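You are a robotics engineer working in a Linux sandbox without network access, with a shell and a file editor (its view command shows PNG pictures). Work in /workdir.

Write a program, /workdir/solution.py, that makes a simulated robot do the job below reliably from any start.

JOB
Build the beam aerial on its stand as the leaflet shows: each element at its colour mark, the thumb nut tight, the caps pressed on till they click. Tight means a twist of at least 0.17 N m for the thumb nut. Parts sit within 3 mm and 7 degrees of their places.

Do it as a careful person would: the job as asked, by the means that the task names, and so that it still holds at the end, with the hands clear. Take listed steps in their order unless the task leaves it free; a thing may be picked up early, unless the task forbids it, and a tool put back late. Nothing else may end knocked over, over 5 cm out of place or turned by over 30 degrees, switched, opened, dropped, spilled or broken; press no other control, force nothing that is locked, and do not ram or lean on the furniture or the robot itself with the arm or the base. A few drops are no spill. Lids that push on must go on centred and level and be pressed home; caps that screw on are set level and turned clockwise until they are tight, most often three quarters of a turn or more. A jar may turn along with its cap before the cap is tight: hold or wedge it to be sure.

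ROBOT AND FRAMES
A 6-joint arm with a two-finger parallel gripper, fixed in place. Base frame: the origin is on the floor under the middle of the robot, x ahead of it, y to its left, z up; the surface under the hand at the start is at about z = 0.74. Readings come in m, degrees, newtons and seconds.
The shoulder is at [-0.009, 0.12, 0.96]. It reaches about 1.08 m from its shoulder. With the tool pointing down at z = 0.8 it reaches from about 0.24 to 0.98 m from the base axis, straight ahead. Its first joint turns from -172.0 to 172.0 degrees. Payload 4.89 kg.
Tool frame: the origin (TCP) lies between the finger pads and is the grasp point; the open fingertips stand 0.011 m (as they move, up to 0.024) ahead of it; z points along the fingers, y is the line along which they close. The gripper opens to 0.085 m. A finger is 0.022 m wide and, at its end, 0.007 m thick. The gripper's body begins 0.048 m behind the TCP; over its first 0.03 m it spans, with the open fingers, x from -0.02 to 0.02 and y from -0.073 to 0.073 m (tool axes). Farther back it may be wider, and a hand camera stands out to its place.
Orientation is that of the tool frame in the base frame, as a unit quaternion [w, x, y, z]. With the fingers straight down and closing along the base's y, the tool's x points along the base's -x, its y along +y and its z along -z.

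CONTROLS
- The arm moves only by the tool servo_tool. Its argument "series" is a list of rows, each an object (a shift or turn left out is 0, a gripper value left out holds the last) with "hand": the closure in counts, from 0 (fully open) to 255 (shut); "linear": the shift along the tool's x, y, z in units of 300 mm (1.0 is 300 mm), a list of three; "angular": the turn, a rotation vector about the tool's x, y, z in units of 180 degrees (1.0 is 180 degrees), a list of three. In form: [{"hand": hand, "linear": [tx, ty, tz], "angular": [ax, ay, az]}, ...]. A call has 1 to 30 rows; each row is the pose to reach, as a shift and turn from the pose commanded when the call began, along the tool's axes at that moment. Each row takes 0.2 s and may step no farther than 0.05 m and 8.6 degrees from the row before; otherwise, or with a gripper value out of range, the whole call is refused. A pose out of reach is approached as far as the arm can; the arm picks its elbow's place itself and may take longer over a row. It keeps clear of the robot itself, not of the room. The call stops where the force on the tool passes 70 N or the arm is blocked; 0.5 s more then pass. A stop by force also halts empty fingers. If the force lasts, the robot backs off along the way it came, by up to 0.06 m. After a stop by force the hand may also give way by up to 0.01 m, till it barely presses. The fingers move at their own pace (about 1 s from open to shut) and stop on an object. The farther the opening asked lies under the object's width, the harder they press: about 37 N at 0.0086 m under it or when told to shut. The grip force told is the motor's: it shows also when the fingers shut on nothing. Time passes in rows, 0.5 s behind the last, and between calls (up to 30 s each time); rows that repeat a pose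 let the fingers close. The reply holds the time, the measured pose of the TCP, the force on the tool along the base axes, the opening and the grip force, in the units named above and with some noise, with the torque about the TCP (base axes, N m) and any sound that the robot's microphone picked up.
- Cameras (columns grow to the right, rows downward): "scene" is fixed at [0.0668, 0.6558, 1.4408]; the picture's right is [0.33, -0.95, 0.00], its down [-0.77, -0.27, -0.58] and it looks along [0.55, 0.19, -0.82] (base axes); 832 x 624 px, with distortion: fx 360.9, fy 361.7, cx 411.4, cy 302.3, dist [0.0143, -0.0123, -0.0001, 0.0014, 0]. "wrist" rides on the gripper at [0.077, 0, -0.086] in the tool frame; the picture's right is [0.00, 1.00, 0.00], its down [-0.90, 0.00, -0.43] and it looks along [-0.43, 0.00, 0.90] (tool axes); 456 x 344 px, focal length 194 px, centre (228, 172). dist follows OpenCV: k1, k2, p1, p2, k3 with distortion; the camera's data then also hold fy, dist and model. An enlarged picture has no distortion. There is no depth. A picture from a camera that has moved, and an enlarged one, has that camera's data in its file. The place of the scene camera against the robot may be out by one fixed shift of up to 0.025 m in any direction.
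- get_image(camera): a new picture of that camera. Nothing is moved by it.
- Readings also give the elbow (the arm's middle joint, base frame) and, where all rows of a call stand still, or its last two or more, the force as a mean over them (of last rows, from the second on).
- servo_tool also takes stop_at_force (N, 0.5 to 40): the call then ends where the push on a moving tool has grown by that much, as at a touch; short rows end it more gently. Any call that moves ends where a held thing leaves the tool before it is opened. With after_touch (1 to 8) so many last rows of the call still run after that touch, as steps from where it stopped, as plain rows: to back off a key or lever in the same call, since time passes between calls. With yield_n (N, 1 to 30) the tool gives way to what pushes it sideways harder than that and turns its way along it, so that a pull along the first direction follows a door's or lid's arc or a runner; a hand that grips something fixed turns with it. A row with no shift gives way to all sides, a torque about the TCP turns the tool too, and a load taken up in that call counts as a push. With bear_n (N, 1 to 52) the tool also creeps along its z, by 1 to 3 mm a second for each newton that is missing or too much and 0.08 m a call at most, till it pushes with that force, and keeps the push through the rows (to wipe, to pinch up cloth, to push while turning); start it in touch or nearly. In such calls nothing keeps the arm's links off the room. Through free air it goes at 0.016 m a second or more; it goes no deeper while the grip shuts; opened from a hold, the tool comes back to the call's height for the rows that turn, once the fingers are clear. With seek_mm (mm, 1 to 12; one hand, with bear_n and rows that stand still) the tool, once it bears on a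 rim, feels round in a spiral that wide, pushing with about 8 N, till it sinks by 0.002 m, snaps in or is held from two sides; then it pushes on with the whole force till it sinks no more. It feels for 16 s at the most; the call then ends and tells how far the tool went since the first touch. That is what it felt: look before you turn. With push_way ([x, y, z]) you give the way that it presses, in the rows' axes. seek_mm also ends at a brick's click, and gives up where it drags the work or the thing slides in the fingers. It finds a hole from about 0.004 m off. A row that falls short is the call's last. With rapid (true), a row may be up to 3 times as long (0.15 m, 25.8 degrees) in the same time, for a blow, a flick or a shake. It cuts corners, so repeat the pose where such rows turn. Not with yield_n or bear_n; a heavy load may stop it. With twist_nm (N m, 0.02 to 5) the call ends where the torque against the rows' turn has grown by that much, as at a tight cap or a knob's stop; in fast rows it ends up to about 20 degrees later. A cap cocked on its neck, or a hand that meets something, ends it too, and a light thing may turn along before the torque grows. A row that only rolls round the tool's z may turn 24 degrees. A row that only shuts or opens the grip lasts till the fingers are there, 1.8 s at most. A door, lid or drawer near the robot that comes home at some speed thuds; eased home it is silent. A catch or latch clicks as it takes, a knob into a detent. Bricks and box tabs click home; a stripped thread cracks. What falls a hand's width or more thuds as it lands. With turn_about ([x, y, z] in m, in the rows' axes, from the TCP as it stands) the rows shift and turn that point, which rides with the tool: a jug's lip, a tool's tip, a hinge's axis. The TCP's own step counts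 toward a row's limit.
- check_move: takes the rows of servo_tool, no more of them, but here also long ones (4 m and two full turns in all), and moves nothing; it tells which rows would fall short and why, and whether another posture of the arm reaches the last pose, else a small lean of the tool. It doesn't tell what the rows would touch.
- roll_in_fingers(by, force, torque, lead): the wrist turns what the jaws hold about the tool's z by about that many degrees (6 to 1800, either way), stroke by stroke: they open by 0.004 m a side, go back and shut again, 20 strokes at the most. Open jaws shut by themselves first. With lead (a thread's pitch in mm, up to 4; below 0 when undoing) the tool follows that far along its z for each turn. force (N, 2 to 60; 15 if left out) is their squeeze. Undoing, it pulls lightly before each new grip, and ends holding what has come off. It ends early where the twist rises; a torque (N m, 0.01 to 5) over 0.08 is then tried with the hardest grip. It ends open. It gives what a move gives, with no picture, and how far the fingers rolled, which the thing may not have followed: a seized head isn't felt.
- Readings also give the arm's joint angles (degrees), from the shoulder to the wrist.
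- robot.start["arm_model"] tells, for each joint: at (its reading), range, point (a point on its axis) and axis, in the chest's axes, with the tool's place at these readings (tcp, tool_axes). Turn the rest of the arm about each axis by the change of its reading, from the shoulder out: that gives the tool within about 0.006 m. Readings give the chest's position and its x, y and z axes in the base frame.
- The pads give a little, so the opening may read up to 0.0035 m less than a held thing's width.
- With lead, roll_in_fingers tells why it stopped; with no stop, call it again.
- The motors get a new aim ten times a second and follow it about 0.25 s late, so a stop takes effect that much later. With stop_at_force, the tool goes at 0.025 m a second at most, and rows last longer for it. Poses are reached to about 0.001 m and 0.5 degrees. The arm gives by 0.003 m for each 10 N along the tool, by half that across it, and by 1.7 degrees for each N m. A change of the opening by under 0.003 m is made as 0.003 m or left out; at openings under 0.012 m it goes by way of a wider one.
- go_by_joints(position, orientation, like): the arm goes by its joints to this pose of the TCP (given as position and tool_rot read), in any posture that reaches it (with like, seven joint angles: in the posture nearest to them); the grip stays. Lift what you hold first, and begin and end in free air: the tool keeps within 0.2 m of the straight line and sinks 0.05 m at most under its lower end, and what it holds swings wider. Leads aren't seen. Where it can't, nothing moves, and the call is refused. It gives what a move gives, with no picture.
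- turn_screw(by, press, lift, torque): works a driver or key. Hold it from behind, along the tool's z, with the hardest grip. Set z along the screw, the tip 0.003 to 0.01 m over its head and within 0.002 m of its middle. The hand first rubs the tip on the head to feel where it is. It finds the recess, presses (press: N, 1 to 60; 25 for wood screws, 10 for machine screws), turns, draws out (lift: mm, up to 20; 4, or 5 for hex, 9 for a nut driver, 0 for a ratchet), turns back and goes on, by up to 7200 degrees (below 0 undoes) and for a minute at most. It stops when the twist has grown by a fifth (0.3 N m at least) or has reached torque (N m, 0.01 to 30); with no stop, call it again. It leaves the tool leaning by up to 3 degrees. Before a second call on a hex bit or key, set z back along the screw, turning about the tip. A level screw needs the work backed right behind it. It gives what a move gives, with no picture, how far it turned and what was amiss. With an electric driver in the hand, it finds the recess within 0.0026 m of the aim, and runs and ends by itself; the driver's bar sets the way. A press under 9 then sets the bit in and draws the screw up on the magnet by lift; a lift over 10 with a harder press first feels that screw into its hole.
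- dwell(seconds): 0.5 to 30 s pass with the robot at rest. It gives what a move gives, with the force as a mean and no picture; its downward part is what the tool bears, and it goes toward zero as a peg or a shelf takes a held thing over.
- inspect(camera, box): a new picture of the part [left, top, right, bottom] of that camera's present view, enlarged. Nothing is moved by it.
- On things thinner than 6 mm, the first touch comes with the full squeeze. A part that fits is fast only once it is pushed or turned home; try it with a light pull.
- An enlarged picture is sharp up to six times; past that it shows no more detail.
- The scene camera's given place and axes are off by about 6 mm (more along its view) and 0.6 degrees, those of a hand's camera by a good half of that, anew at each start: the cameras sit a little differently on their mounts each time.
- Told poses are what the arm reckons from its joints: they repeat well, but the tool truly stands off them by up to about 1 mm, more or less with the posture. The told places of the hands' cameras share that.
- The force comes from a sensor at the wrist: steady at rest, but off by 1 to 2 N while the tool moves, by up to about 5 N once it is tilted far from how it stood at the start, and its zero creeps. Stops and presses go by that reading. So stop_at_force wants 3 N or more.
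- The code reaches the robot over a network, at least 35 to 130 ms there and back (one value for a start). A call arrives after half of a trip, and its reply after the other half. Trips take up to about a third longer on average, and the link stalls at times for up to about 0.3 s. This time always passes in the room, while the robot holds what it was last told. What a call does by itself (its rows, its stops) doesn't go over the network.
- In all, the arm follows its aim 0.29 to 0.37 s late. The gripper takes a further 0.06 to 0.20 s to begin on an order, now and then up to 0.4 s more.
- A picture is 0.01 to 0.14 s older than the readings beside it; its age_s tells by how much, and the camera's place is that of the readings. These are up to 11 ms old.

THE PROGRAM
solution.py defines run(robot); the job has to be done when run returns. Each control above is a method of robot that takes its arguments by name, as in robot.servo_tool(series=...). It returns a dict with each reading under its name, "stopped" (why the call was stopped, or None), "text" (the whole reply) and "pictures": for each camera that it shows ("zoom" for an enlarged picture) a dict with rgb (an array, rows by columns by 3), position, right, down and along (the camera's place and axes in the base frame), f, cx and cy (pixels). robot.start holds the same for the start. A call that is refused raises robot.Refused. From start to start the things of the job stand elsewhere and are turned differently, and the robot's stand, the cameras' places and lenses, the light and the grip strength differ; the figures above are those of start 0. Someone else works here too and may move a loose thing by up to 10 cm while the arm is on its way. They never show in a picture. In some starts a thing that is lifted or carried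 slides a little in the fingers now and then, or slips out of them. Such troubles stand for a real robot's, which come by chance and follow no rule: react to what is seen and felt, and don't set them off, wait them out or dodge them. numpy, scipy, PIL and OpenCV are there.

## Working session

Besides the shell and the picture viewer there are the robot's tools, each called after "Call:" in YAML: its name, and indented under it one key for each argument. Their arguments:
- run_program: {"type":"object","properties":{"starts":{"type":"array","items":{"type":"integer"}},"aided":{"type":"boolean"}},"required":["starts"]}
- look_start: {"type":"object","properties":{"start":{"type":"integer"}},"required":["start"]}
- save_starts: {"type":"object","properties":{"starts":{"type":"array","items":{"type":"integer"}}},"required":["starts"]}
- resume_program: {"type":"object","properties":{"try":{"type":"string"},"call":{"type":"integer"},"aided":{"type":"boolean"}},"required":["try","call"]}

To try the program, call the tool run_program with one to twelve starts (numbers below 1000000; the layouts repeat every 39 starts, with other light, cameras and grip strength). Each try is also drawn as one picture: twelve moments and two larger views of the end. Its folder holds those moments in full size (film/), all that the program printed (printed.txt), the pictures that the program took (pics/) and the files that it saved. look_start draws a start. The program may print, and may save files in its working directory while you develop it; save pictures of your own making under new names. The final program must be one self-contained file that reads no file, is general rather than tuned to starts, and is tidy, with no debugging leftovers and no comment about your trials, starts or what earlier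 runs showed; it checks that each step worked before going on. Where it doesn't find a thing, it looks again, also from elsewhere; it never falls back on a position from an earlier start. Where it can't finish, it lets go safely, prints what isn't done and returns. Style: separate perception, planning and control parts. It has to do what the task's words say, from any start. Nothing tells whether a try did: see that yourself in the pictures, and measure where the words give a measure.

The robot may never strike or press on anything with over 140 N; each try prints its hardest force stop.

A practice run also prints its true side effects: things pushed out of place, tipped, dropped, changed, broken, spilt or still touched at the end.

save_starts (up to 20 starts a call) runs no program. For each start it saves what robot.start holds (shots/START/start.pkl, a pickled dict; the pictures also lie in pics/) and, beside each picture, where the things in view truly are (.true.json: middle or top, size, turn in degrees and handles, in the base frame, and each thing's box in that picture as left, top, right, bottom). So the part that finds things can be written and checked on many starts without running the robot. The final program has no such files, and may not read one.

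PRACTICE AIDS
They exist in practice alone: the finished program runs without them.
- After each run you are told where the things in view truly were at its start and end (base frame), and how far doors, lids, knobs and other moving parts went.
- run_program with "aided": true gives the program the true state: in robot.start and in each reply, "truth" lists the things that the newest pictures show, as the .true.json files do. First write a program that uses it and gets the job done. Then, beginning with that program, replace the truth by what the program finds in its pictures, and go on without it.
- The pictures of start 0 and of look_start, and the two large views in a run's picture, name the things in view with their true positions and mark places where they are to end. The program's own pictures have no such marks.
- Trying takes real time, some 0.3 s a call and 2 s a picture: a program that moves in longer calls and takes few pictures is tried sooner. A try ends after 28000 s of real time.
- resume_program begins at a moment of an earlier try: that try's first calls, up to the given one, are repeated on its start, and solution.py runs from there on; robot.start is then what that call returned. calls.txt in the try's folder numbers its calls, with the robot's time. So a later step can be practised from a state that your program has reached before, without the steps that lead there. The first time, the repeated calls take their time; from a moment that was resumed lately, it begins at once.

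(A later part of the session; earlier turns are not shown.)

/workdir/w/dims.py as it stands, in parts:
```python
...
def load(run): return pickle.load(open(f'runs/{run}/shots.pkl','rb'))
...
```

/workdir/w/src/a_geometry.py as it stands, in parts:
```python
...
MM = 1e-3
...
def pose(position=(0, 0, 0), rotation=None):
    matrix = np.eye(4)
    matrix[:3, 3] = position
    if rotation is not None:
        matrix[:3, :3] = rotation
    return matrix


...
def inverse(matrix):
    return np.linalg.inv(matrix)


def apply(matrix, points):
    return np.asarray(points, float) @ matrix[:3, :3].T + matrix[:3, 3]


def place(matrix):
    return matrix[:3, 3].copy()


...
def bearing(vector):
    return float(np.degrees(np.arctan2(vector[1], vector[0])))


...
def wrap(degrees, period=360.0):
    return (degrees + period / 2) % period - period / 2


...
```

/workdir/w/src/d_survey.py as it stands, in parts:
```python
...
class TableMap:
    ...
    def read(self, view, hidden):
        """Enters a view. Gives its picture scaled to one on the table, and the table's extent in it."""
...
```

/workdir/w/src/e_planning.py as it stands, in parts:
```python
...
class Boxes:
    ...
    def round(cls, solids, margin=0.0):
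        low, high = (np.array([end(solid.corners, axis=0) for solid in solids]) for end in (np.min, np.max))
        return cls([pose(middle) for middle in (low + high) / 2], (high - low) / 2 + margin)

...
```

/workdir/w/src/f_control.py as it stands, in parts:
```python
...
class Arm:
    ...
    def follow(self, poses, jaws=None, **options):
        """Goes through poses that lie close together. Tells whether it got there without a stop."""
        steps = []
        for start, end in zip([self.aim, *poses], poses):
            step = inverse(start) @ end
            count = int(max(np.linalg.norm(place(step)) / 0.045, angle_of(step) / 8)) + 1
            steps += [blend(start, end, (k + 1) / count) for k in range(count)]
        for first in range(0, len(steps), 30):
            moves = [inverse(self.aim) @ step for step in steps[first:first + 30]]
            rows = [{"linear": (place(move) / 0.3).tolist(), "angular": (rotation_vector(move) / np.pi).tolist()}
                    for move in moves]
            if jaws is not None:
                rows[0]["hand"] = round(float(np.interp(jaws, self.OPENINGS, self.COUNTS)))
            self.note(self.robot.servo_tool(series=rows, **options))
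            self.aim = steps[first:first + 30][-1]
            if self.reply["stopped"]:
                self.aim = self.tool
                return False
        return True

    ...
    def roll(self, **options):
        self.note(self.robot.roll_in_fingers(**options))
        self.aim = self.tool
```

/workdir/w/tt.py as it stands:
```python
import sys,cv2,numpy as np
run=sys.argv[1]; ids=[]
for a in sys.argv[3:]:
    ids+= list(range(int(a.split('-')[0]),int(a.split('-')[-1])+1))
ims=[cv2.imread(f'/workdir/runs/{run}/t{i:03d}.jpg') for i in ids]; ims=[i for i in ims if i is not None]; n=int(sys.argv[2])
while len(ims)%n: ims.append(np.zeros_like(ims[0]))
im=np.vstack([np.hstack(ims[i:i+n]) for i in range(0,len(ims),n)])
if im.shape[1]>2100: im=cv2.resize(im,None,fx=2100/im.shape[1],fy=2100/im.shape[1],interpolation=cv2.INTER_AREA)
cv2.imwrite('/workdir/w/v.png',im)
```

Call:
run_program:
  starts: [39,117]
  aided: true

```text
start 39: the program ran to its end; ended at 779 s after 388 calls; force stops 0; side effects: none; picture: runs/013_start39/film.png
truly, at the start (base frame, m): aerial boom middle [0.381, 0.453, 0.764], turned -12.0 degrees; element saddle middle [0.447, 0.61, 0.75], turned -107.0 degrees; red element middle [0.232, 0.765, 0.747], turned -44.0 degrees; element saddle middle [0.822, 0.306, 0.75], turned 130.0 degrees; gold element middle [0.151, 0.869, 0.747], turned 105.0 degrees; element saddle middle [0.65, 0.289, 0.75], turned -33.0 degrees; green element middle [0.31, 0.684, 0.747], turned -79.0 degrees; element saddle middle [0.646, 0.128, 0.75], turned -49.0 degrees; blue element middle [0.11, 0.71, 0.747], turned -48.0 degrees; element saddle middle [0.698, 0.535, 0.75], turned -68.0 degrees; purple element middle [0.185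, 0.6, 0.747], turned -73.0 degrees; thumb nut middle [0.549, 0.302, 0.747], turned 133.0 degrees; keeper cap middle [0.584, 0.487, 0.748], turned -60.0 degrees; keeper cap middle [0.681, 0.476, 0.748], turned -75.0 degrees; keeper cap middle [0.712, 0.293, 0.748], turned 145.0 degrees; keeper cap middle [0.856, 0.441, 0.748], turned 91.0 degrees
truly, at the end (base frame, m): aerial boom middle [0.416, 0.525, 0.828], turned -45.0 degrees; element saddle middle [0.392, 0.549, 0.826], turned -45.0 degrees; red element middle [0.264, 0.581, 0.747], turned -46.0 degrees; element saddle middle [0.455, 0.486, 0.826], turned 135.0 degrees; gold element middle [0.324, 0.55, 0.793], turned 133.0 degrees; element saddle middle [0.361, 0.58, 0.826], turned -46.0 degrees; green element middle [0.31, 0.684, 0.747], turned -79.0 degrees; element saddle middle [0.315, 0.626, 0.826], turned -45.0 degrees; blue element middle [0.366, 0.484, 0.747], turned -54.0 degrees; element saddle middle [0.516, 0.425, 0.826], turned -45.0 degrees; purple element middle [0.526, 0.338, 0.747], turned -30.0 degrees; thumb nut middle [0.421, 0.52, 0.831], turned 145.0 degrees; keeper cap middle [0.391, 0.55, 0.851], turned -45.0 degrees; keeper cap middle [0.455, 0.486, 0.852], turned -60.0 degrees; keeper cap middle [0.361, 0.58, 0.852], turned 178.0 degrees; keeper cap middle [0.516, 0.424, 0.852], turned 108.0 degrees

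start 117: the program ran to its end; ended at 786 s after 400 calls; force stops 0; side effects: none; picture: runs/013_start117/film.png
truly, at the start (base frame, m): aerial boom middle [0.381, 0.453, 0.764], turned -12.0 degrees; element saddle middle [0.447, 0.61, 0.75], turned -107.0 degrees; red element middle [0.232, 0.765, 0.747], turned -44.0 degrees; element saddle middle [0.822, 0.306, 0.75], turned 130.0 degrees; gold element middle [0.151, 0.869, 0.747], turned 105.0 degrees; element saddle middle [0.65, 0.289, 0.75], turned -33.0 degrees; green element middle [0.31, 0.684, 0.747], turned -79.0 degrees; element saddle middle [0.646, 0.128, 0.75], turned -49.0 degrees; blue element middle [0.11, 0.71, 0.747], turned -48.0 degrees; element saddle middle [0.698, 0.535, 0.75], turned -68.0 degrees; purple element middle [0.184, 0.6, 0.747], turned -73.0 degrees; thumb nut middle [0.549, 0.302, 0.747], turned 133.0 degrees; keeper cap middle [0.584, 0.487, 0.748], turned -60.0 degrees; keeper cap middle [0.68, 0.476, 0.748], turned -75.0 degrees; keeper cap middle [0.711, 0.293, 0.748], turned 145.0 degrees; keeper cap middle [0.856, 0.441, 0.748], turned 91.0 degrees
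truly, at the end (base frame, m): aerial boom middle [0.416, 0.524, 0.828], turned -45.0 degrees; element saddle middle [0.392, 0.549, 0.826], turned -43.0 degrees; red element middle [0.314, 0.571, 0.794], turned 39.0 degrees; element saddle middle [0.456, 0.485, 0.826], turned 136.0 degrees; gold element middle [0.366, 0.463, 0.747], turned 69.0 degrees; element saddle middle [0.362, 0.579, 0.826], turned -43.0 degrees; green element middle [0.31, 0.684, 0.747], turned -79.0 degrees; element saddle middle [0.316, 0.626, 0.826], turned -45.0 degrees; blue element middle [0.362, 0.404, 0.75], turned -51.0 degrees; element saddle middle [0.516, 0.424, 0.826], turned -45.0 degrees; purple element middle [0.4, 0.375, 0.747], turned -64.0 degrees; thumb nut middle [0.421, 0.52, 0.831], turned 157.0 degrees; keeper cap middle [0.502, 0.657, 0.748], turned -152.0 degrees; keeper cap middle [0.516, 0.424, 0.852], turned -73.0 degrees; keeper cap middle [0.761, 0.223, 0.748], turned 138.0 degrees; keeper cap middle [0.856, 0.441, 0.748], turned 91.0 degrees
```

```bash
cd /workdir; grep -v recognise runs/013_start39/log.txt | cut -c1-250 | awk '/grasp red/{f=1} f' | sed 's/tq=\[[^]]*\]//; s/servo_tool//; s/stopped in row/SR/; s/the force on the tool changed by.*/F/' | head -120
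```

```text
grasp red element 14 24 0.027 [ 0.  0. -1.] 21.470
   #196 t=483.9  3 {} h=182 p=[0.5155, 0.4241, 0.8936] f=[-0.8, 0.3, -1.0]  op=0.0239 g=0.2 
look red element [ 0.4181 -0.4854 -0.0091] 0.106 0.888 <t060>
   #200 t=493.5  13 {'stop_at_force': 6} h= p=[0.2315, 0.765, 0.7694] f=[-1.7, 0.3, -0.2]  op=0.0239 g=0.1 
   #201 t=495.2  3 {} h=255 p=[0.2315, 0.765, 0.7694] f=[-1.4, 0.0, -0.5]  op=0.0141 g=37.2 
hold red element [-0.4736  0.0692 -0.3248] [-0.0006 -2.5822  0.0566] 0.803 0.014 <t061>
hold red element [-3.6112  0.0461  3.7331] [-0.0031 -2.8588  0.0058] 0.865 0.014 <t062>
seat [-0.6575 -0.6503  0.0332] -0.014 0.666 <t063>
trimmed [ 0.4083 -0.3181  0.3139]
   #214 t=511.3  12 {'stop_at_force': 6} h= p=[0.3139, 0.6248, 0.8821] f=[-0.2, 1.0, 1.5]  op=0.0141 g=37.1 SR 6: F
down red element True [ 0.1083 -0.6181 20.3139] [-0.2  1.   1.5]
   #215 t=512.8  3 {} h=182 p=[0.3139, 0.6248, 0.8821] f=[-0.5, 1.1, 0.6]  op=0.0248 g=0.1 
mounted red element [-1.3137 -1.4155 -0.3133] 0.359 <t064>
grasp gold element 14 24 0.165 [ 0.  0. -1.] 60.637
   #218 t=516.0  3 {} h=182 p=[0.3141, 0.6246, 0.9265] f=[-1.1, 0.5, -0.4]  op=0.0248 g=0.0 
look gold element [ 0.4214 -1.2548  0.0191] 0.055 0.963 <t065>
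   #223 t=526.5  13 {'stop_at_force': 6} h= p=[0.1507, 0.8694, 0.769] f=[-1.4, 0.7, -0.2]  op=0.0248 g=0.0 
   #224 t=528.2  3 {} h=255 p=[0.1507, 0.8694, 0.769] f=[-1.6, 0.3, 0.0]  op=0.0141 g=36.5 
hold gold element [-2.3542  0.0378  1.8946] [-0.0003 -2.5091 -0.0095] 0.899 0.014 <t066>
hold gold element [-3.7553  0.1076  3.8369] [-0.0076 -3.2676  0.0581] 0.763 0.014 <t067>
seat [ 0.4348  0.1423 -0.0013] 0.060 0.651 <t068>
trimmed [-0.6058 -0.679  -0.2053]
   #237 t=546.4  12 {'stop_at_force': 6} h= p=[0.3587, 0.5777, 0.8815] f=[-0.7, 0.5, 0.3]  op=0.0141 g=36.7 SR 9: F
down gold element True [-0.2058 -0.579  17.1947] [-0.7  0.5  0.3]
   #238 t=547.9  3 {} h=182 p=[0.3587, 0.5777, 0.8815] f=[-0.9, 0.4, -0.4]  op=0.0248 g=0.1 
mounted gold element [-0.5352 -1.3834 -0.1185] 0.284 <t069>
no direct grasp green element
grasp blue element 14 24 0.051 [ 0.  0. -1.] 33.449
   #241 t=551.0  3 {} h=182 p=[0.3586, 0.5777, 0.9258] f=[-1.7, 0.6, -0.1]  op=0.0248 g=0.1 
look blue element [ 0.6795 -0.7531 -0.0022] 0.070 0.946 <t070>
   #245 t=559.8  13 {'stop_at_force': 6} h= p=[0.1097, 0.7112, 0.7696] f=[-1.2, 1.3, -0.2]  op=0.0248 g=0.1 
   #246 t=561.5  3 {} h=255 p=[0.1097, 0.7112, 0.7696] f=[-1.4, 1.1, -0.7]  op=0.0141 g=37.2 
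hold blue element [-0.7932  0.0671  0.8733] [-0.0011 -2.193   0.0179] 0.846 0.014 <t071>
hold blue element [-3.7984 -0.0972  4.0077] [ 0.007  -2.6122 -0.0618] 0.866 0.014 <t072>
seat [0.051  0.2363 0.0401] -0.021 0.703 <t073>
trimmed [ 0.5869 -0.4271  0.0782]
   #259 t=579.7  12 {'stop_at_force': 6} h= p=[0.4539, 0.4846, 0.8818] f=[-0.6, 0.7, 0.4]  op=0.0141 g=36.9 SR 8: F
down blue element True [ 0.6869 -0.3271 18.4782] [-0.6  0.7  0.4]
   #260 t=581.4  3 {} h=182 p=[0.4539, 0.4845, 0.8818] f=[-1.2, 0.6, 0.0]  op=0.0248 g=0.0 
mounted blue element [ 0.5349  0.0437 -0.5318] 0.223 <t074>
grasp purple element 14 24 0.113 [ 0.  0. -1.] 48.280
   #263 t=584.5  3 {} h=182 p=[0.4536, 0.4853, 0.9269] f=[-1.6, 0.4, -0.3]  op=0.0248 g=0.2 
look purple element [ 0.8767  0.0144 -0.0098] 0.069 0.834 <t075>
   #268 t=595.7  13 {'stop_at_force': 6} h= p=[0.1849, 0.6002, 0.77] f=[-1.6, 0.7, 0.7]  op=0.0248 g=0.0 
   #269 t=597.6  3 {} h=255 p=[0.1849, 0.6002, 0.77] f=[-1.6, 0.6, 0.7]  op=0.0141 g=36.4 
hold purple element [-0.0824  0.0603  0.3183] [-0.0018 -2.725   0.0817] 0.790 0.014 <t076>
hold purple element [-2.9928 -0.1247  3.3343] [ 0.0128 -3.0281 -0.0858] 0.701 0.014 <t077>
seat [-0.0231  0.3486  0.0314] 0.036 0.790 <t078>
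trimmed [ 0.1258 -0.2589 -0.003 ]
   #276 t=608.1  12 {'stop_at_force': 6} h= p=[0.5164, 0.4249, 0.8824] f=[-1.8, 0.9, 0.7]  op=0.0141 g=37.3 SR 7: F
down purple element True [ 0.5258 -0.0589 20.397 ] [-1.8  0.9  0.7]
   #277 t=609.6  3 {} h=182 p=[0.5164, 0.4249, 0.8824] f=[-2.3, 0.4, 0.1]  op=0.0248 g=0.1 
mounted purple element [-0.0136  0.1264 -0.4395] 0.229 <t079>
grasp cap 17 27 0.002 [ 0.  0. -1.] 6.059
   #280 t=613.1  3 {} h=173 p=[0.5166, 0.4252, 0.9269] f=[-1.4, 0.2, -0.2]  op=0.0279 g=0.0 
look cap [ 1.4161  1.0956 -0.0061] 0.000 0.589 <t080>
   #285 t=623.1  13 {'stop_at_force': 6} h= p=[0.683, 0.2021, 0.7681] f=[-0.9, 0.4, -0.3]  op=0.0279 g=0.1 
   #286 t=624.8  3 {} h=255 p=[0.6829, 0.2021, 0.7682] f=[-1.3, 0.7, 0.4]  op=0.0176 g=37.0 
hold cap [-0.7506  0.0651  0.0965] [ 0.0342 -0.3879 -0.0007] 0.711 0.018 <t081>
hold cap [-0.0384 -0.0071  0.0859] [ 0.0273  0.0044 -0.0004] 0.732 0.018 <t082>
seat [-0.2449 -0.5088  0.0054] -0.117 0.666 <t083>
trimmed [ 0.1166 -0.1316 -0.0455]
   #296 t=640.5  8 {'stop_at_force': 6} h= p=[0.3147, 0.6258, 0.8712] f=[-0.9, 1.3, 0.8]  op=0.0176 g=37.2 SR 8: F
down cap True [0.4166 0.0684 0.3545] [-0.9  1.3  0.8]
   #297 t=641.8  3 {'stop_at_force': 10} h= p=[0.3145, 0.6257, 0.8709] f=[0.5, 2.2, 8.0]  op=0.0176 g=36.6 
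pressed cap False [ 0.2166 -0.0316  0.0545] [0.5 2.2 8. ]
   #298 t=642.7  1 {'stop_at_force': 20} h= p=[0.3144, 0.6257, 0.8709] f=[0.4, 2.4, 8.0]  op=0.0176 g=37.0 
pressed cap False [ 0.1166 -0.0316  0.0545] [0.4 2.4 8. ]
   #299 t=644.8  3 {} h=173 p=[0.3144, 0.6257, 0.8711] f=[-1.3, 0.5, 0.2]  op=0.0273 g=0.0 
mounted cap [0.0388 0.0239 0.5767] 0.592 <t084>
grasp cap 17 27 0.002 [ 0.  0. -1.] -1.636
   #302 t=648.2  3 {} h=173 p=[0.3142, 0.625, 0.9115] f=[-0.8, 0.8, -0.3]  op=0.0273 g=0.0 
look cap [1.2017 1.244  0.0072] 0.000 0.484 <t085>
   #307 t=659.8  13 {'stop_at_force': 6} h= p=[0.7119, 0.294, 0.7684] f=[-1.5, 1.4, 0.1]  op=0.0273 g=0.0 
   #308 t=661.5  3 {} h=255 p=[0.7119, 0.294, 0.7684] f=[-1.6, 1.5, 0.0]  op=0.0164 g=37.1 
hold cap [-0.5495  0.0632  0.3541] [-0.0169 -0.3663 -0.0005] 0.728 0.016 <t086>
hold cap [-0.0278  0.0089  0.0275] [-0.0136 -0.0249 -0.0002] 0.687 0.016 <t087>
seat [ 0.1175  0.2809 -0.0906] 0.107 0.650 <t088>
trimmed [0.354  0.7077 0.2472]
   #322 t=681.3  8 {'stop_at_force': 6} h= p=[0.3605, 0.5808, 0.8716] f=[-1.4, -0.1, 4.8]  op=0.0164 g=37.2 
down cap False [0.354  0.7077 0.6472] [-1.4 -0.1  4.8]
   #323 t=682.5  2 {'stop_at_force': 10} h= p=[0.3607, 0.581, 0.8715] f=[-1.9, -0.8, 8.8]  op=0.0164 g=37.0 
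pressed cap False [0.554  0.9077 0.5472] [-1.9 -0.8  8.8]
   #324 t=683.4  1 {'stop_at_force': 20} h= p=[0.3608, 0.581, 0.8715] f=[-2.1, -0.9, 8.9]  op=0.0164 g=36.7 
pressed cap False [0.654  0.9077 0.5472] [-2.1 -0.9  8.9]
   #325 t=685.5  3 {} h=173 p=[0.3608, 0.5809, 0.8717] f=[-0.7, 0.9, -0.1]  op=0.0275 g=0.0 heard: snap
mounted cap [0.7226 0.4203 0.7698] 0.566 <t089>
grasp cap 17 27 1.500 [-0.1801 -0.104  -0.9781] 1.968
   #328 t=688.8  3 {} h=173 p=[0.3607, 0.5808, 0.9116] f=[-0.8, 0.6, -0.2]  op=0.0275 g=0.0 
look cap [0.6154 0.845  0.0065] 0.000 0.524 <t090>
   #332 t=697.2  13 {'stop_at_force': 6} h= p=[0.586, 0.4903, 0.7702] f=[-1.2, 0.3, 0.2]  op=0.0275 g=0.2 
   #333 t=698.9  3 {} h=255 p=[0.586, 0.4903, 0.7702] f=[-1.0, 0.0, 0.1]  op=0.0168 g=36.8 
hold cap [-0.5022 -0.0083  1.1052] [-0.0056 -0.7741 -0.0011] 0.512 0.017 <t091>
hold cap [ 0.2276 -0.0418 -0.2982] [-0.0076 -0.1448 -0.0013] 0.573 0.017 <t092>
seat [-0.0511 -0.15    0.0069] -0.014 0.634 <t093>
trimmed [ 0.4161 -0.0674 -0.1378]
   #340 t=708.5  8 {'stop_at_force': 6} h= p=[0.3937, 0.5525, 0.8734] f=[-1.2, -0.4, 5.2]  op=0.0168 g=37.2 
down cap False [0.8161 0.4326 0.2622] [-1.2 -0.4  5.2]
   #341 t=709.6  2 {'stop_at_force': 10} h= p=[0.3938, 0.5525, 0.8724] f=[1.2, -2.1, 7.7]  op=0.0168 g=37.1 heard: snap
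pressed cap False [ 0.9161  0.4326 -0.7378] [ 1.2 -2.1  7.7]
   #342 t=710.5  1 {'stop_at_force': 20} h= p=[0.3938, 0.5525, 0.8724] f=[1.2, -1.8, 7.5]  op=0.0168 g=37.2 
pressed cap False [ 0.9161  0.4326 -0.7378] [ 1.2 -1.8  7.5]
   #343 t=712.6  3 {} h=173 p=[0.3937, 0.5525, 0.8724] f=[-0.8, 0.1, 0.4]  op=0.0275 g=0.0 
mounted cap [ 0.3324  0.457  -0.0898] 0.486 <t094>
grasp cap 17 27 0.002 [ 0.  0. -1.] -2.354
   #346 t=716.0  3 {} h=173 p=[0.3934, 0.5524, 0.9142] f=[-2.0, 0.2, -0.1]  op=0.0275 g=0.0 
look cap [0.4696 1.0442 0.0221] 0.000 0.508 <t095>
   #351 t=726.0  13 {'stop_at_force': 6} h= p=[0.6805, 0.4772, 0.7679] f=[-0.6, 0.9, 0.2]  op=0.0275 g=0.2 
   #352 t=727.9  3 {} h=255 p=[0.6805, 0.4772, 0.7679] f=[-0.3, 0.8, 0.0]  op=0.0176 g=36.6 
hold cap [-0.4952  0.0847 -0.3786] [ 0.0332 -0.2517 -0.0011] 0.794 0.018 <t096>
hold cap [-0.0563 -0.0125  0.1142] [ 0.0315  0.0581 -0.0002] 0.780 0.018 <t097>
seat [0.3735 0.0514 0.0692] 0.012 0.667 <t098>
trimmed [0.2776 0.0061 0.3188]
   #359 t=737.0  8 {'stop_at_force': 6} h= p=[0.4545, 0.4859, 0.8709] f=[-1.0, 0.8, 5.2]  op=0.0176 g=36.6 
down cap False [0.2776 0.3061 0.5188] [-1.   0.8  5.2]
   #360 t=738.1  2 {'stop_at_force': 10} h= p=[0.4547, 0.4861, 0.8707] f=[-1.1, 0.2, 8.8]  op=0.0176 g=37.3 
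pressed cap False [0.4776 0.5061 0.3188] [-1.1  0.2  8.8]
   #361 t=739.0  1 {'stop_at_force': 20} h= p=[0.4549, 0.4862, 0.8707] f=[-1.0, 0.8, 8.9]  op=0.0176 g=36.9 
pressed cap False [0.6776 0.6061 0.3188] [-1.   0.8  8.9]
   #362 t=741.0  3 {} h=173 p=[0.4549, 0.4862, 0.871] f=[-0.7, 1.3, 0.0]  op=0.0273 g=0.0 
```

```bash
cd /workdir; python w/tt.py 013_start39 3 60 61 62 63 66 67 && echo ok
```

```text
ok
```

View /workdir/w/v.png

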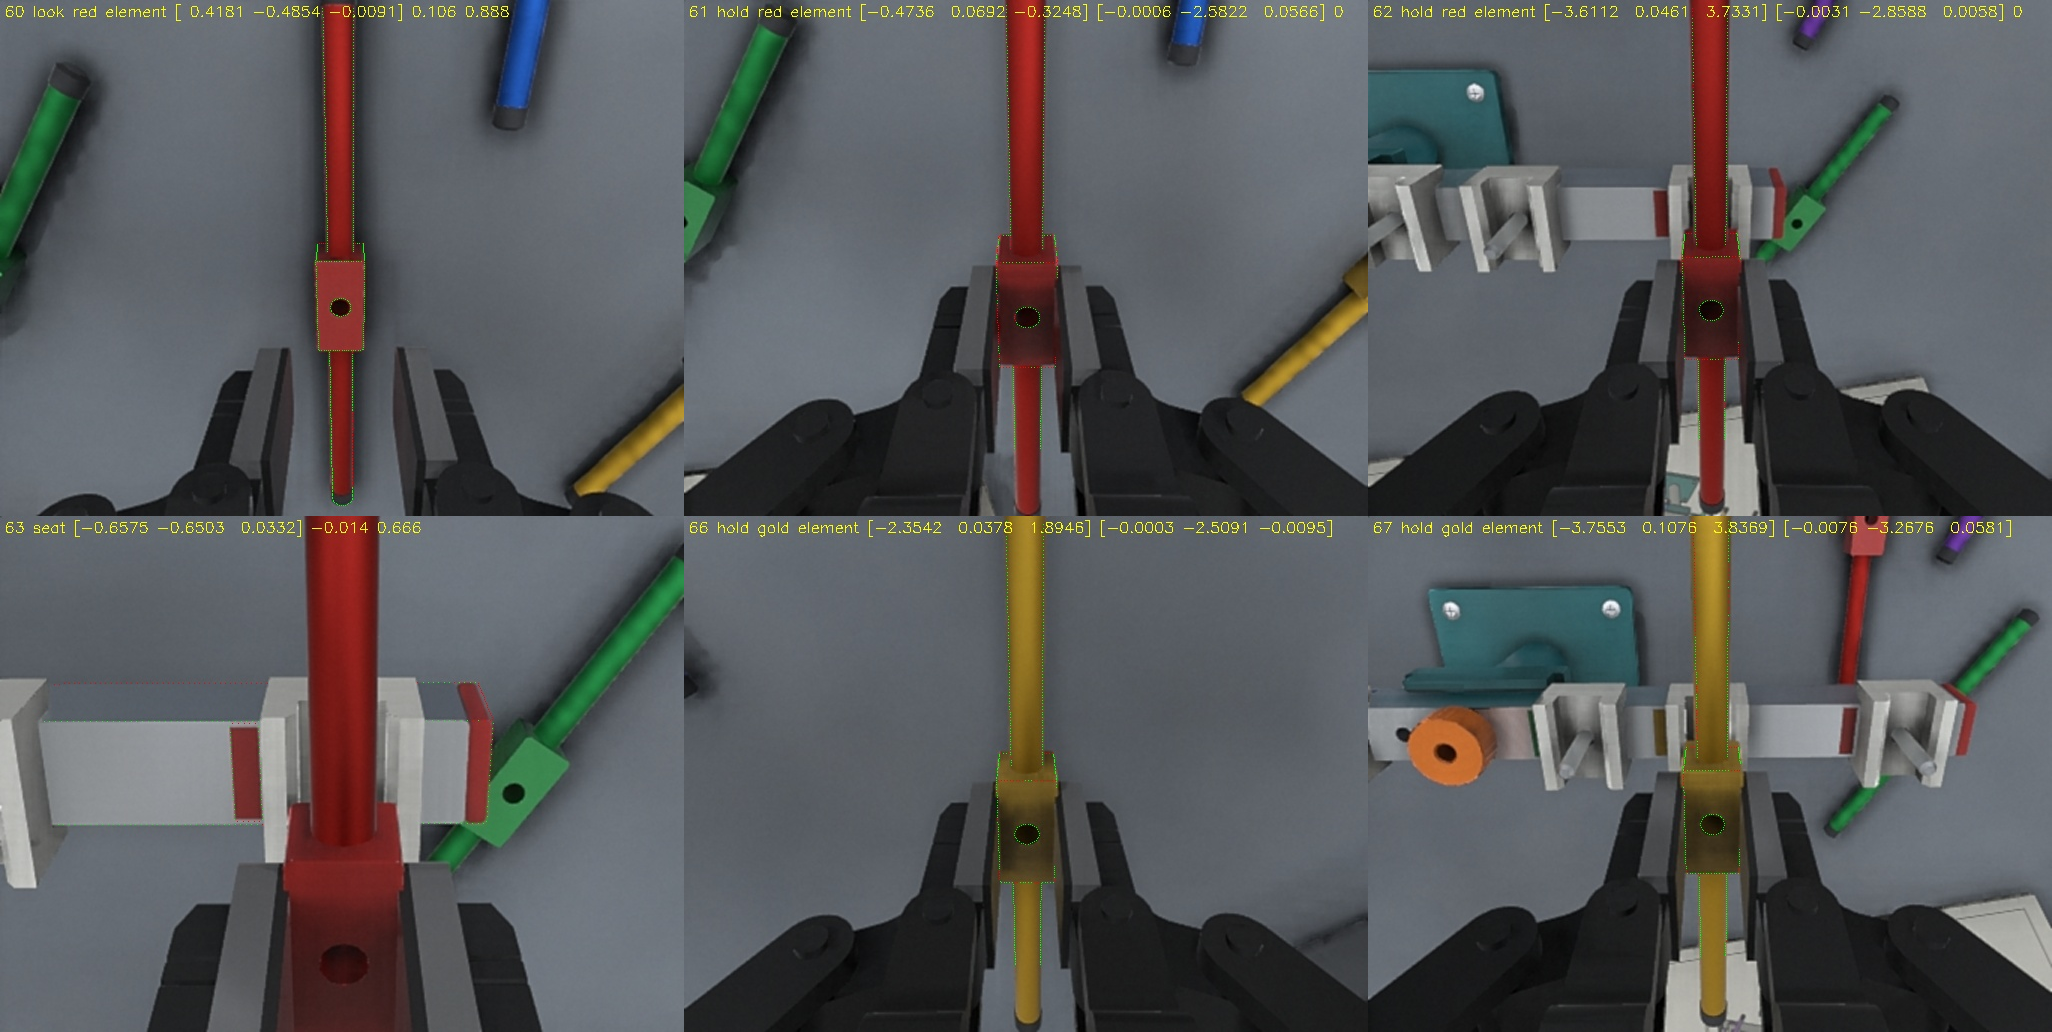

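```bash
cd /workdir; cat w/dims.py | head -80; python - <<'E'
import pickle
c=pickle.load(open('/workdir/runs/013_start39/calls.pkl','rb'))
print(c[201][2]['truth'][:3]); print(c[201][2].keys()); print(c[325][2]['text'])
E
```

```text
for f in ('a_geometry','c_fit'): exec(open(f'/workdir/w/src/{f}.py').read())
import pickle,sys
from scipy.spatial import cKDTree
def overlay(v,shape,T,sc=2,screens=()):
    im=cv2.resize(v.rgb[:,:,::-1],None,fx=sc,fy=sc,interpolation=cv2.INTER_CUBIC)
    s=Sight(v,shape,list(screens)); C=inverse(v.pose)@T
    pts,tg,n,tr=s.match(C,2); px=v.pixels(apply(C,pts)); m=np.abs(((px-tg)*n).sum(1))
    for u,ok in zip(px,(tr>0.3)&(m<1.3)): cv2.circle(im,tuple(np.round((u+0.5)*sc-0.5).astype(int).tolist()),1,(0,255,0) if ok else (0,0,255),-1)
    return im
def tile(ims,n,name='w/v.png'):
    ims=list(ims)
    while len(ims)%n: ims.append(np.zeros_like(ims[0]))
    cv2.imwrite(name,np.vstack([np.hstack(ims[i:i+n]) for i in range(0,len(ims),n)]))
def stand(d):
    g=type('D',(),d)
    S=[block((-g.px,g.px),(-g.py,g.py),(0,g.pz)),lathe([(g.post,g.pz),(g.post,g.h0)]),block((-g.hx,g.hx),(-g.hy,g.hy),(g.h0,g.h1)),
       lathe([(g.sr,g.h1),(g.sr,g.st-g.sc),(g.sr2,g.st)],sides=24),lathe([(g.lr,g.h1),(g.lr,g.lt-g.lc),(g.lr2,g.lt)],(g.lx,0,0),sides=24)]
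    for s in (1,-1): S.append(prism(0,(-g.wx,g.wx),[(s*g.wi,g.h1),(s*g.wo,g.h1),(s*g.wo,g.wt),(s*g.wi2,g.wt),(s*g.wi,g.wt-g.wc)]))
    O=[(circle(g.scr,(a*g.sx,b*g.sy,g.pz+0.3)),Z) for a in (1,-1) for b in (1,-1)]
    return Shape(S,O,1.2)
D={'stand':dict(px=48,py=38,pz=5,post=13,h0=54,h1=62,hx=31,hy=16,sr=3.2,st=92,sc=1,sr2=2.3,lr=2.5,lt=71,lc=1.5,lr2=1.4,lx=22.5,wx=27,wi=10.6,wo=15.5,wt=70,wi2=12.6,wc=2,scr=4.2,sx=39,sy=29)}
def saddle(d):
    g=type('D',(),d)
    S=[block((-g.x,g.x),(-g.y,g.y),(g.z0,g.z1))]
    for s in (1,-1):
        S.append(prism(0,(-g.x,g.x),[(s*g.li,g.z0),(s*g.y,g.z0),(s*g.y,0),(s*g.li2,0),(s*g.li,g.lc)]))
        S.append(prism(1,(-g.y,g.y),[(s*g.wi,g.z1),(s*g.x,g.z1),(s*g.x,g.z2),(s*g.wi2,g.z2),(s*g.wi,g.z2-g.wc)]))
    return Shape(S,[(circle(g.r,(0,0,g.z1)),Z)],0.5)
D['saddle']=dict(x=13,y=15.5,z0=6,z1=12,z2=20,li=10.5,li2=12,lc=2,wi=7.5,wi2=9.3,wc=2,r=3)
def nut(d):
    g=type('D',(),d)
    return Shape([lathe([(g.rb,0),(g.rb,g.z0)]),lathe([(g.r,g.z0),(g.r,g.z1)])],[(circle(g.rh,(0,0,g.z1)),Z)],0.5)
D['nut']=dict(rb=7,z0=3,z1=15,r=11.2,rh=3.3)
def cap(d):
    g=type('D',(),d)
    return Shape([lathe([(g.r,0),(g.r,g.z0),(g.r2,g.z1)])],[],0.5)
D['cap']=dict(r=8.4,z0=14,r2=6.4,z1=17)
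def el(d):
    g=type('D',(),d)
    return Shape([block((-g.x,g.x),(-g.y,g.y),(0,g.z)),lathe([(g.r,-g.L),(g.r,g.L)],(0,0,g.zc),1)],[(circle(g.rh,(0,0,g.z)),Z)],0.7)
D['el']=dict(x=7,y=15,z=14,r=4,zc=7,L=70.5,rh=3)
def boom(d):
    g=type('D',(),d); xs=[g.p0,g.p1,g.p2,g.p3,g.p4]
    S=[block((g.x0,g.x1),(-g.y,g.y),(0,g.z))]+[lathe([(g.r,g.z),(g.r,g.t-g.c),(g.r2,g.t)],(x,0,0),sides=20) for x in xs]
    O=[(circle(g.h0,(0,0,g.z)),Z),(circle(g.h1,(g.lx,0,g.z)),Z)]
    O+=[([(x+a,b*g.my,g.z) for a,b in ((g.m0,1),(g.m1,1),(g.m1,-1),(g.m0,-1))],Z) for x in xs]
    return Shape(S,O,1.0)
D['boom']=dict(x0=-178,x1=160,y=10,z=20,p0=-154,p1=-87,p2=-43,p3=48,p4=137,r=2.5,t=48,c=1.5,r2=1.5,h0=3.6,h1=3,lx=22,m0=15.5,m1=20.5,my=9.5)
B=dict(stand=stand,saddle=saddle,nut=nut,cap=cap,el=el,boom=boom)
T0=dict(stand=shift(.4174,.5205,.74)@turn(Z,-44.8),saddle=shift(.65,.289,.74)@turn(Z,-33),nut=shift(.549,.302,.74),cap=shift(.584,.487,.74),el=shift(.185,.6,.74)@turn(Z,-73),boom=shift(.381,.453,.74)@turn(Z,-12)@shift(0.009))
def load(run): return pickle.load(open(f'runs/{run}/shots.pkl','rb'))
def each_view(tag,shape,shots,corr,T,reach=0.006):
    out=[]
    for s in shots:
        if s['tag']!=tag: continue
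        v=View(s['pic'],corr); si=Sight(v,shape)
        W,sc=search_edges(si,[T],grid(reach,0.0005))
        out.append((v,W,sc))
    return out
def fit_dims(tag,d,groups,free,reaches=(6,4,3,2,2),full=False):
    # groups: list of (view,T); each view has its own free 3-dof shift (+ small rotation)
    for reach in reaches:
        shape=B[tag](d); tree=cKDTree(np.c_[shape.points,shape.first*0,shape.second*0][:,:3])
        disp=[]
        for k in free:
            s2=B[tag]({**d,k:d[k]+0.02})
            key=lambda s:np.c_[s.points/MM,(s.first+s.second)*3,np.abs(s.tangents)*3]
            dd,j=cKDTree(key(s2)).query(key(shape)); e=s2.points[j]-shape.points
            e-=shape.tangents*(e*shape.tangents).sum(1,keepdims=True); e[np.linalg.norm(e,axis=1)>0.06*MM]=0
            disp.append(e/0.02)
        disp=np.array(disp); n=len(free); N=n+6*len(groups); H=np.zeros((N,N)); b=np.zeros(N); rs=[]
        for gi,g in enumerate(groups):
            v,T=g[0],g[1]; C=inverse(v.pose)@T
            pts,tg,nr,tr=Sight(v,shape,g[3] if len(g)>3 else []).match(C,reach); idx=tree.query(pts)[1]
            res=lambda P,C:((v.pixels(apply(C,P))-tg)*nr).sum(1)
            r=res(pts,C); J=np.array([res(pts+disp[i][idx]*0.01,C)-r for i in range(n)]).reshape(n,-1).T/0.01
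            J2=np.array([res(pts,C@screw(1e-5*a))-r for a in np.eye(6)]).T/1e-5
            w=tr/(1+(r/(0.4*reach))**2)**2; JJ=np.c_[J,J2]; ii=np.r_[np.arange(n),n+6*gi+np.arange(6)]
            H[np.ix_(ii,ii)]+=JJ.T@(JJ*w[:,None]); b[ii]+=JJ.T@(w*r); rs.append(np.mean(tr*(np.abs(r)<1.3)))
            pw=20/np.array([3e-4]*3+[2e-3]*3)**2; e=inverse(g[2])@T; H[ii[n:],ii[n:]]+=pw; b[ii[n:]]+=pw*np.r_[place(e),rotation_vector(e)]
[{'name': 'aerial boom', 'centre': [0.416, 0.525, 0.828], 'size': [0.338, 0.02, 0.048], 'yaw': -45.0, 'tilt': 0, 'foot_top_z': [0.804, 0.852]}, {'name': 'element saddle', 'centre': [0.391, 0.55, 0.826], 'size': [0.026, 0.031, 0.02], 'yaw': -45.0, 'tilt': 0, 'foot_top_z': [0.816, 0.836]}, {'name': 'red element', 'centre': [0.232, 0.765, 0.747], 'size': [0.014, 0.172, 0.014], 'yaw': -44.0, 'tilt': 0, 'foot_top_z': [0.74, 0.754]}]
dict_keys(['stopped', 'text', 'time_s', 'position', 'tool_rot', 'ft_force', 'mean force', 'ft_torque', 'opening', 'grip_force', 'joint angles', 'elbow', "joints allow a turn about the tool's z of", 'chest position', 'chest axes', 'truth', 'pictures'])
time_s: 685.5
position: [0.3608, 0.5809, 0.8717]
tool_rot: [-0.001, -0.382, 0.924, -0.004]
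ft_force: [-0.7, 0.9, -0.1]
mean force: [-0.94, 0.66, 0.18]
ft_torque: [-0.12, -0.11, 0.0]
opening: 0.0275
grip_force: 0.0
joint angles: [50.9, 30.1, 0.0, 92.9, 122.7, 90.2, 6.0]
elbow: [0.1889, 0.17, 1.328]
joints allow a turn about the tool's z of: [170.0, -180.0]
chest position: [-0.0, 0.0001, 0.9601]
chest axes: [[1.0, 0.0, 0.0], [0.0, 1.0, 0.0], [0.0, 0.0, 1.0]]
heard: snap
```

```bash
cd /workdir; df -h . | tail -1; cat > w/slides.py <<'E'
exec(open('/workdir/w/dev.py').read())
for run in sys.argv[1:]:
    c=load(run,'calls.pkl'); held=None
    for i,(name,kw,r) in enumerate(c):
        if 'position' not in r: 
            if 'truth' not in r: continue
        else:
            tool=pose(r['position'],Rotation.from_quat(np.roll(r['tool_rot'],-1)).as_matrix()); g=r['grip_force']; op=r['opening']
        if g>20 and op>0.005 and r.get('truth'):
            t=min(r['truth'],key=lambda t:np.linalg.norm(np.array(t['centre'])-place(tool)))
            p=apply(inverse(tool),t['centre'])/MM
            if np.linalg.norm(p)>60: continue
            y=wrap(t['yaw']-bearing(tool[:3,0]))
            if held is None: held=(t['name'],p,y,t['tilt'],i)
            elif t['name']==held[0] and (np.linalg.norm(p-held[1])>1.9 or abs(t['tilt']-held[3])>1):
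                print(run,held[4],i,name,len(kw.get('series',[])),t['name'],'d',np.round(p-held[1],1),'yaw',round(wrap(y-held[2]),1),'tilt',t['tilt'],'at',np.round(p,1),'z',round(tool[2,3],3)); held=(t['name'],p,y,t['tilt'],i)
        elif held is not None and (g<20 or op<0.005):
            if op<0.005: print(run,i,'LOST',held[0],r['stopped'],round(tool[2,3],3))
            held=None
E
python w/slides.py 010_start0 011_start2 011_start39 011_start78 012_start78 013_start39 013_start117; grep -v recognise runs/013_start117/log.txt | cut -c1-250 | awk '/grasp cap/{f=1} f' | sed 's/tq=\[[^]]*\]//; s/servo_tool//; s/stopped in row/SR/; s/the force on the tool changed by.*/F/' | grep -v "h=1\|h=255"| head -60
```

```text
/dev/vda        252G  2.3G   79G   3% /
010_start0 74 LOST aerial boom stopped in row 5: the held thing left the tool; the commanded pose is now the measured one 0.899
011_start2 79 82 servo_tool 30 aerial boom d [-1.2  0.7  3.7] yaw 0.5 tilt 0 at [-0.9  0.3 13.1] z 0.898
011_start2 97 104 servo_tool 4 thumb nut d [ 0.6 -0.8 -1.1] yaw -13.7 tilt 13 at [-0.4 -1.  18.1] z 0.857
011_start39 95 101 servo_tool 3 thumb nut d [-0.3 -0.   0.6] yaw -0.1 tilt 3 at [-0.3 -0.8 20.3] z 0.861
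011_start39 101 108 servo_tool 7 thumb nut d [1.1 0.1 0.1] yaw 7.0 tilt 0 at [ 0.8 -0.6 20.4] z 0.857
011_start78 97 101 servo_tool 3 thumb nut d [-0.9 -0.   0.9] yaw 26.9 tilt 3 at [-1.  -0.2 20.3] z 0.89
011_start78 101 115 servo_tool 7 thumb nut d [ 1.1 -0.1  0.2] yaw -9.5 tilt 0 at [ 0.1 -0.3 20.5] z 0.858
012_start78 76 LOST aerial boom stopped in row 5: the held thing left the tool; the commanded pose is now the measured one 0.9
012_start78 206 209 servo_tool 11 red element d [ 0.5 -0.9  1.7] yaw 0.1 tilt 2 at [ 0.6 -0.9 23.8] z 0.895
012_start78 209 212 servo_tool 3 red element d [-0.6  0.5 -0.4] yaw -0.0 tilt 5 at [-0.  -0.4 23.4] z 0.889
012_start78 228 231 servo_tool 19 gold element d [0.5 0.2 0.1] yaw -0.5 tilt 3 at [ 0.5 -0.  21.6] z 0.896
012_start78 231 235 servo_tool 3 gold element d [-0.1 -0.7 -0.6] yaw 0.0 tilt 5 at [ 0.3 -0.8 20.9] z 0.891
012_start78 252 255 servo_tool 19 blue element d [-0.2  0.1 -0.1] yaw 0.1 tilt 3 at [ 0.6 -0.6 22.2] z 0.896
012_start78 255 258 servo_tool 3 blue element d [ 0.4 -0.2 -0. ] yaw -0.1 tilt 6 at [ 1.  -0.8 22.2] z 0.891
012_start78 276 279 servo_tool 22 purple element d [-0.1 -0.  -0. ] yaw -0.5 tilt 3 at [ 1.  -0.3 22.1] z 0.895
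012_start78 279 282 servo_tool 3 purple element d [ 0.2 -0.1 -0.1] yaw -0.1 tilt 7 at [ 1.2 -0.5 22. ] z 0.887
013_start39 90 93 servo_tool 14 thumb nut d [-0.4 -0.4  0.8] yaw -0.9 tilt 3 at [-0.4 -0.7 20.4] z 0.89
013_start39 93 97 servo_tool 7 thumb nut d [1.3 0.3 0.1] yaw 6.0 tilt 0 at [ 0.8 -0.4 20.6] z 0.858
013_start39 201 204 servo_tool 11 red element d [ 0.5 -0.5  0.2] yaw 0.2 tilt 2 at [ 0.2 -0.7 22.6] z 0.895
013_start39 204 207 servo_tool 3 red element d [0.  0.3 0.3] yaw -0.0 tilt 6 at [ 0.2 -0.5 22.9] z 0.889
013_start39 224 227 servo_tool 19 gold element d [ 0.3 -0.3  0.3] yaw 0.0 tilt 3 at [ 0.  -0.7 22.3] z 0.897
013_start39 227 230 servo_tool 3 gold element d [ 0.4 -0.2 -0.5] yaw -0.0 tilt 6 at [ 0.5 -0.8 21.9] z 0.892
013_start39 246 249 servo_tool 19 blue element d [0.4 0.3 0. ] yaw 0.4 tilt 2 at [ 0.9 -0.7 22.7] z 0.896
013_start39 249 252 servo_tool 3 blue element d [-1.1  0.2  0.2] yaw -0.0 tilt 5 at [-0.2 -0.5 22.9] z 0.891
013_start39 269 272 servo_tool 22 purple element d [ 1.2 -0.7  0.4] yaw 0.8 tilt 3 at [ 1.2 -0.9 23.4] z 0.895
013_start39 272 275 servo_tool 3 purple element d [-0.1  0.3 -0.2] yaw 0.1 tilt 6 at [ 1.1 -0.6 23.2] z 0.889
013_start39 292 296 servo_tool 8 element saddle d [ -0.2   0.1 -13.4] yaw -0.1 tilt 0 at [-0.6 -0.2 45.2] z 0.871
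013_start117 243 246 servo_tool 11 red element d [-0.1  0.4 -0.4] yaw 0.6 tilt 2 at [ 1.3  0.7 22.3] z 0.897
013_start117 246 249 servo_tool 3 red element d [-0.3 -0.4  0.1] yaw -0.0 tilt 6 at [ 1.   0.3 22.4] z 0.891
013_start117 266 269 servo_tool 19 gold element d [-0.8  0.7 -0.3] yaw 0.1 tilt 3 at [ 0.2  0.7 23. ] z 0.898
013_start117 269 272 servo_tool 3 gold element d [ 0.3  0.1 -0.2] yaw -0.0 tilt 5 at [ 0.5  0.8 22.8] z 0.892
013_start117 297 300 servo_tool 19 blue element d [-0.5  0.6 -0.1] yaw 0.4 tilt 3 at [ 0.2  0.9 22.8] z 0.899
013_start117 300 304 servo_tool 3 blue element d [-0.2 -0.4 -0.3] yaw -0.1 tilt 6 at [ 0.   0.6 22.5] z 0.893
013_start117 321 324 servo_tool 22 purple element d [-1.2  0.1  0.3] yaw -0.2 tilt 2 at [-0.3  0.  23. ] z 0.893
013_start117 324 327 servo_tool 3 purple element d [0.1 0.2 0. ] yaw 0.1 tilt 6 at [-0.2  0.3 23. ] z 0.888
013_start117 351 355 servo_tool 8 element saddle d [ -0.3   0.5 -12.9] yaw 0.4 tilt 0 at [-0.3  0.2 45.2] z 0.871
013_start117 378 LOST keeper cap stopped in row 7: the held thing left the tool; the commanded pose is now the measured one 0.925
grasp cap 17 27 0.002 [ 0.  0. -1.] 5.953
look cap [ 0.2571  1.2398 -0.0006] 0.000 0.550 <t080>
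   #343 t=700.1  13 {'stop_at_force': 6} h= p=[0.6837, 0.2007, 0.7679] f=[1.2, -0.3, 0.5]  op=0.0268 g=0.0 
hold cap [ 0.2424 -0.0406  0.2358] [ 0.001  -0.3293 -0.0016] 0.762 0.018 <t081>
hold cap [-0.0447 -0.0015  0.0689] [ 0.0084  0.0178 -0.0009] 0.805 0.018 <t082>
seat [0.1426 0.0108 0.0219] -0.114 0.643 <t083>
trimmed [-0.1925 -0.2185  0.1877]
   #355 t=718.6  8 {'stop_at_force': 6} h= p=[0.3161, 0.6259, 0.8712] f=[1.5, -1.0, 4.6]  op=0.0176 g=28.4 
down cap False [0.4075 0.2815 0.1877] [ 1.5 -1.   4.6]
   #356 t=719.7  2 {'stop_at_force': 10} h= p=[0.3162, 0.6261, 0.8711] f=[1.3, -1.7, 8.9]  op=0.0176 g=29.0 
pressed cap False [0.5075 0.4815 0.0877] [ 1.3 -1.7  8.9]
   #357 t=720.6  1 {'stop_at_force': 20} h= p=[0.3163, 0.6263, 0.8711] f=[1.9, -0.1, 8.7]  op=0.0176 g=29.0 
pressed cap False [0.6075 0.6815 0.0877] [ 1.9 -0.1  8.7]
mounted cap [-0.0806  0.5771  0.1804] 0.593 <t084>
grasp cap 17 27 0.002 [ 0.  0. -1.] -1.741
look cap [0.     4.8974 0.    ] 0.000 0.000 <t085>
SETBACK the cap isn't where it was
grasp cap 17 27 1.500 [-0.1801 -0.104  -0.9781] 1.868
look cap [0.0662 0.7    0.003 ] 0.000 0.499 <t086>
   #374 t=748.8  13 {'stop_at_force': 6} h= p=[0.5866, 0.4887, 0.7694] f=[2.0, -0.4, 0.4]  op=0.0276 g=0.0 
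hold cap [ 0.0602 -0.0594 -0.4511] [-0.0081 -0.1729 -0.0011] 0.602 0.017 <t087>
   #378 t=754.6  15 {} h= p=[0.5061, 0.5219, 0.9247] f=[2.0, -0.1, 0.4]  op=0.0 g=23.2 heard: thud | SR 7: the held thing left the tool; the commanded pose is now the measured one
SETBACK the arm was stopped on its way: SR 7: the held thing left the tool; the commanded pose is now the measured one
grasp cap 17 27 1.502 [-0.1801 -0.104  -0.9781] 1.910
look cap [6.8983 2.5085 0.    ] 0.000 0.000 <t088>
SETBACK the cap isn't where it was
grasp cap 17 27 0.000 [ 0.  0. -1.] -2.448
look cap [-0.0916  0.7677  0.013 ] 0.000 0.490 <t089>
   #386 t=768.1  13 {'stop_at_force': 6} h= p=[0.6806, 0.4762, 0.768] f=[1.7, -0.3, -0.1]  op=0.0268 g=0.0 
hold cap [-0.8414 -0.0417 -0.0949] [ 0.0112 -0.1478 -0.002 ] 0.808 0.018 <t090>
hold cap [-0.0719  0.0086  0.0871] [ 0.0117 -0.0299 -0.002 ] 0.806 0.018 <t091>
seat [-0.1207  0.2582 -0.1194] 0.146 0.807 <t092>
trimmed [-0.0588 -0.2693 -0.0845]
   #395 t=780.2  8 {'stop_at_force': 6} h= p=[0.5164, 0.4232, 0.8712] f=[2.9, 1.0, 5.3]  op=0.0176 g=28.5 
down cap False [0.6412 0.0307 0.6155] [2.9 1.  5.3]
   #396 t=781.3  2 {'stop_at_force': 10} h= p=[0.5163, 0.4233, 0.871] f=[2.5, 0.3, 9.2]  op=0.0176 g=29.4 
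pressed cap False [0.5412 0.1307 0.4155] [2.5 0.3 9.2]
   #397 t=782.2  1 {'stop_at_force': 20} h= p=[0.5163, 0.4234, 0.871] f=[2.5, 0.0, 9.3]  op=0.0176 g=29.0 
pressed cap False [0.5412 0.2307 0.4155] [2.5 0.  9.3]
mounted cap [0.7525 0.1106 0.5674] 0.598 <t093>
real 235s cpu 21s calls 401
```

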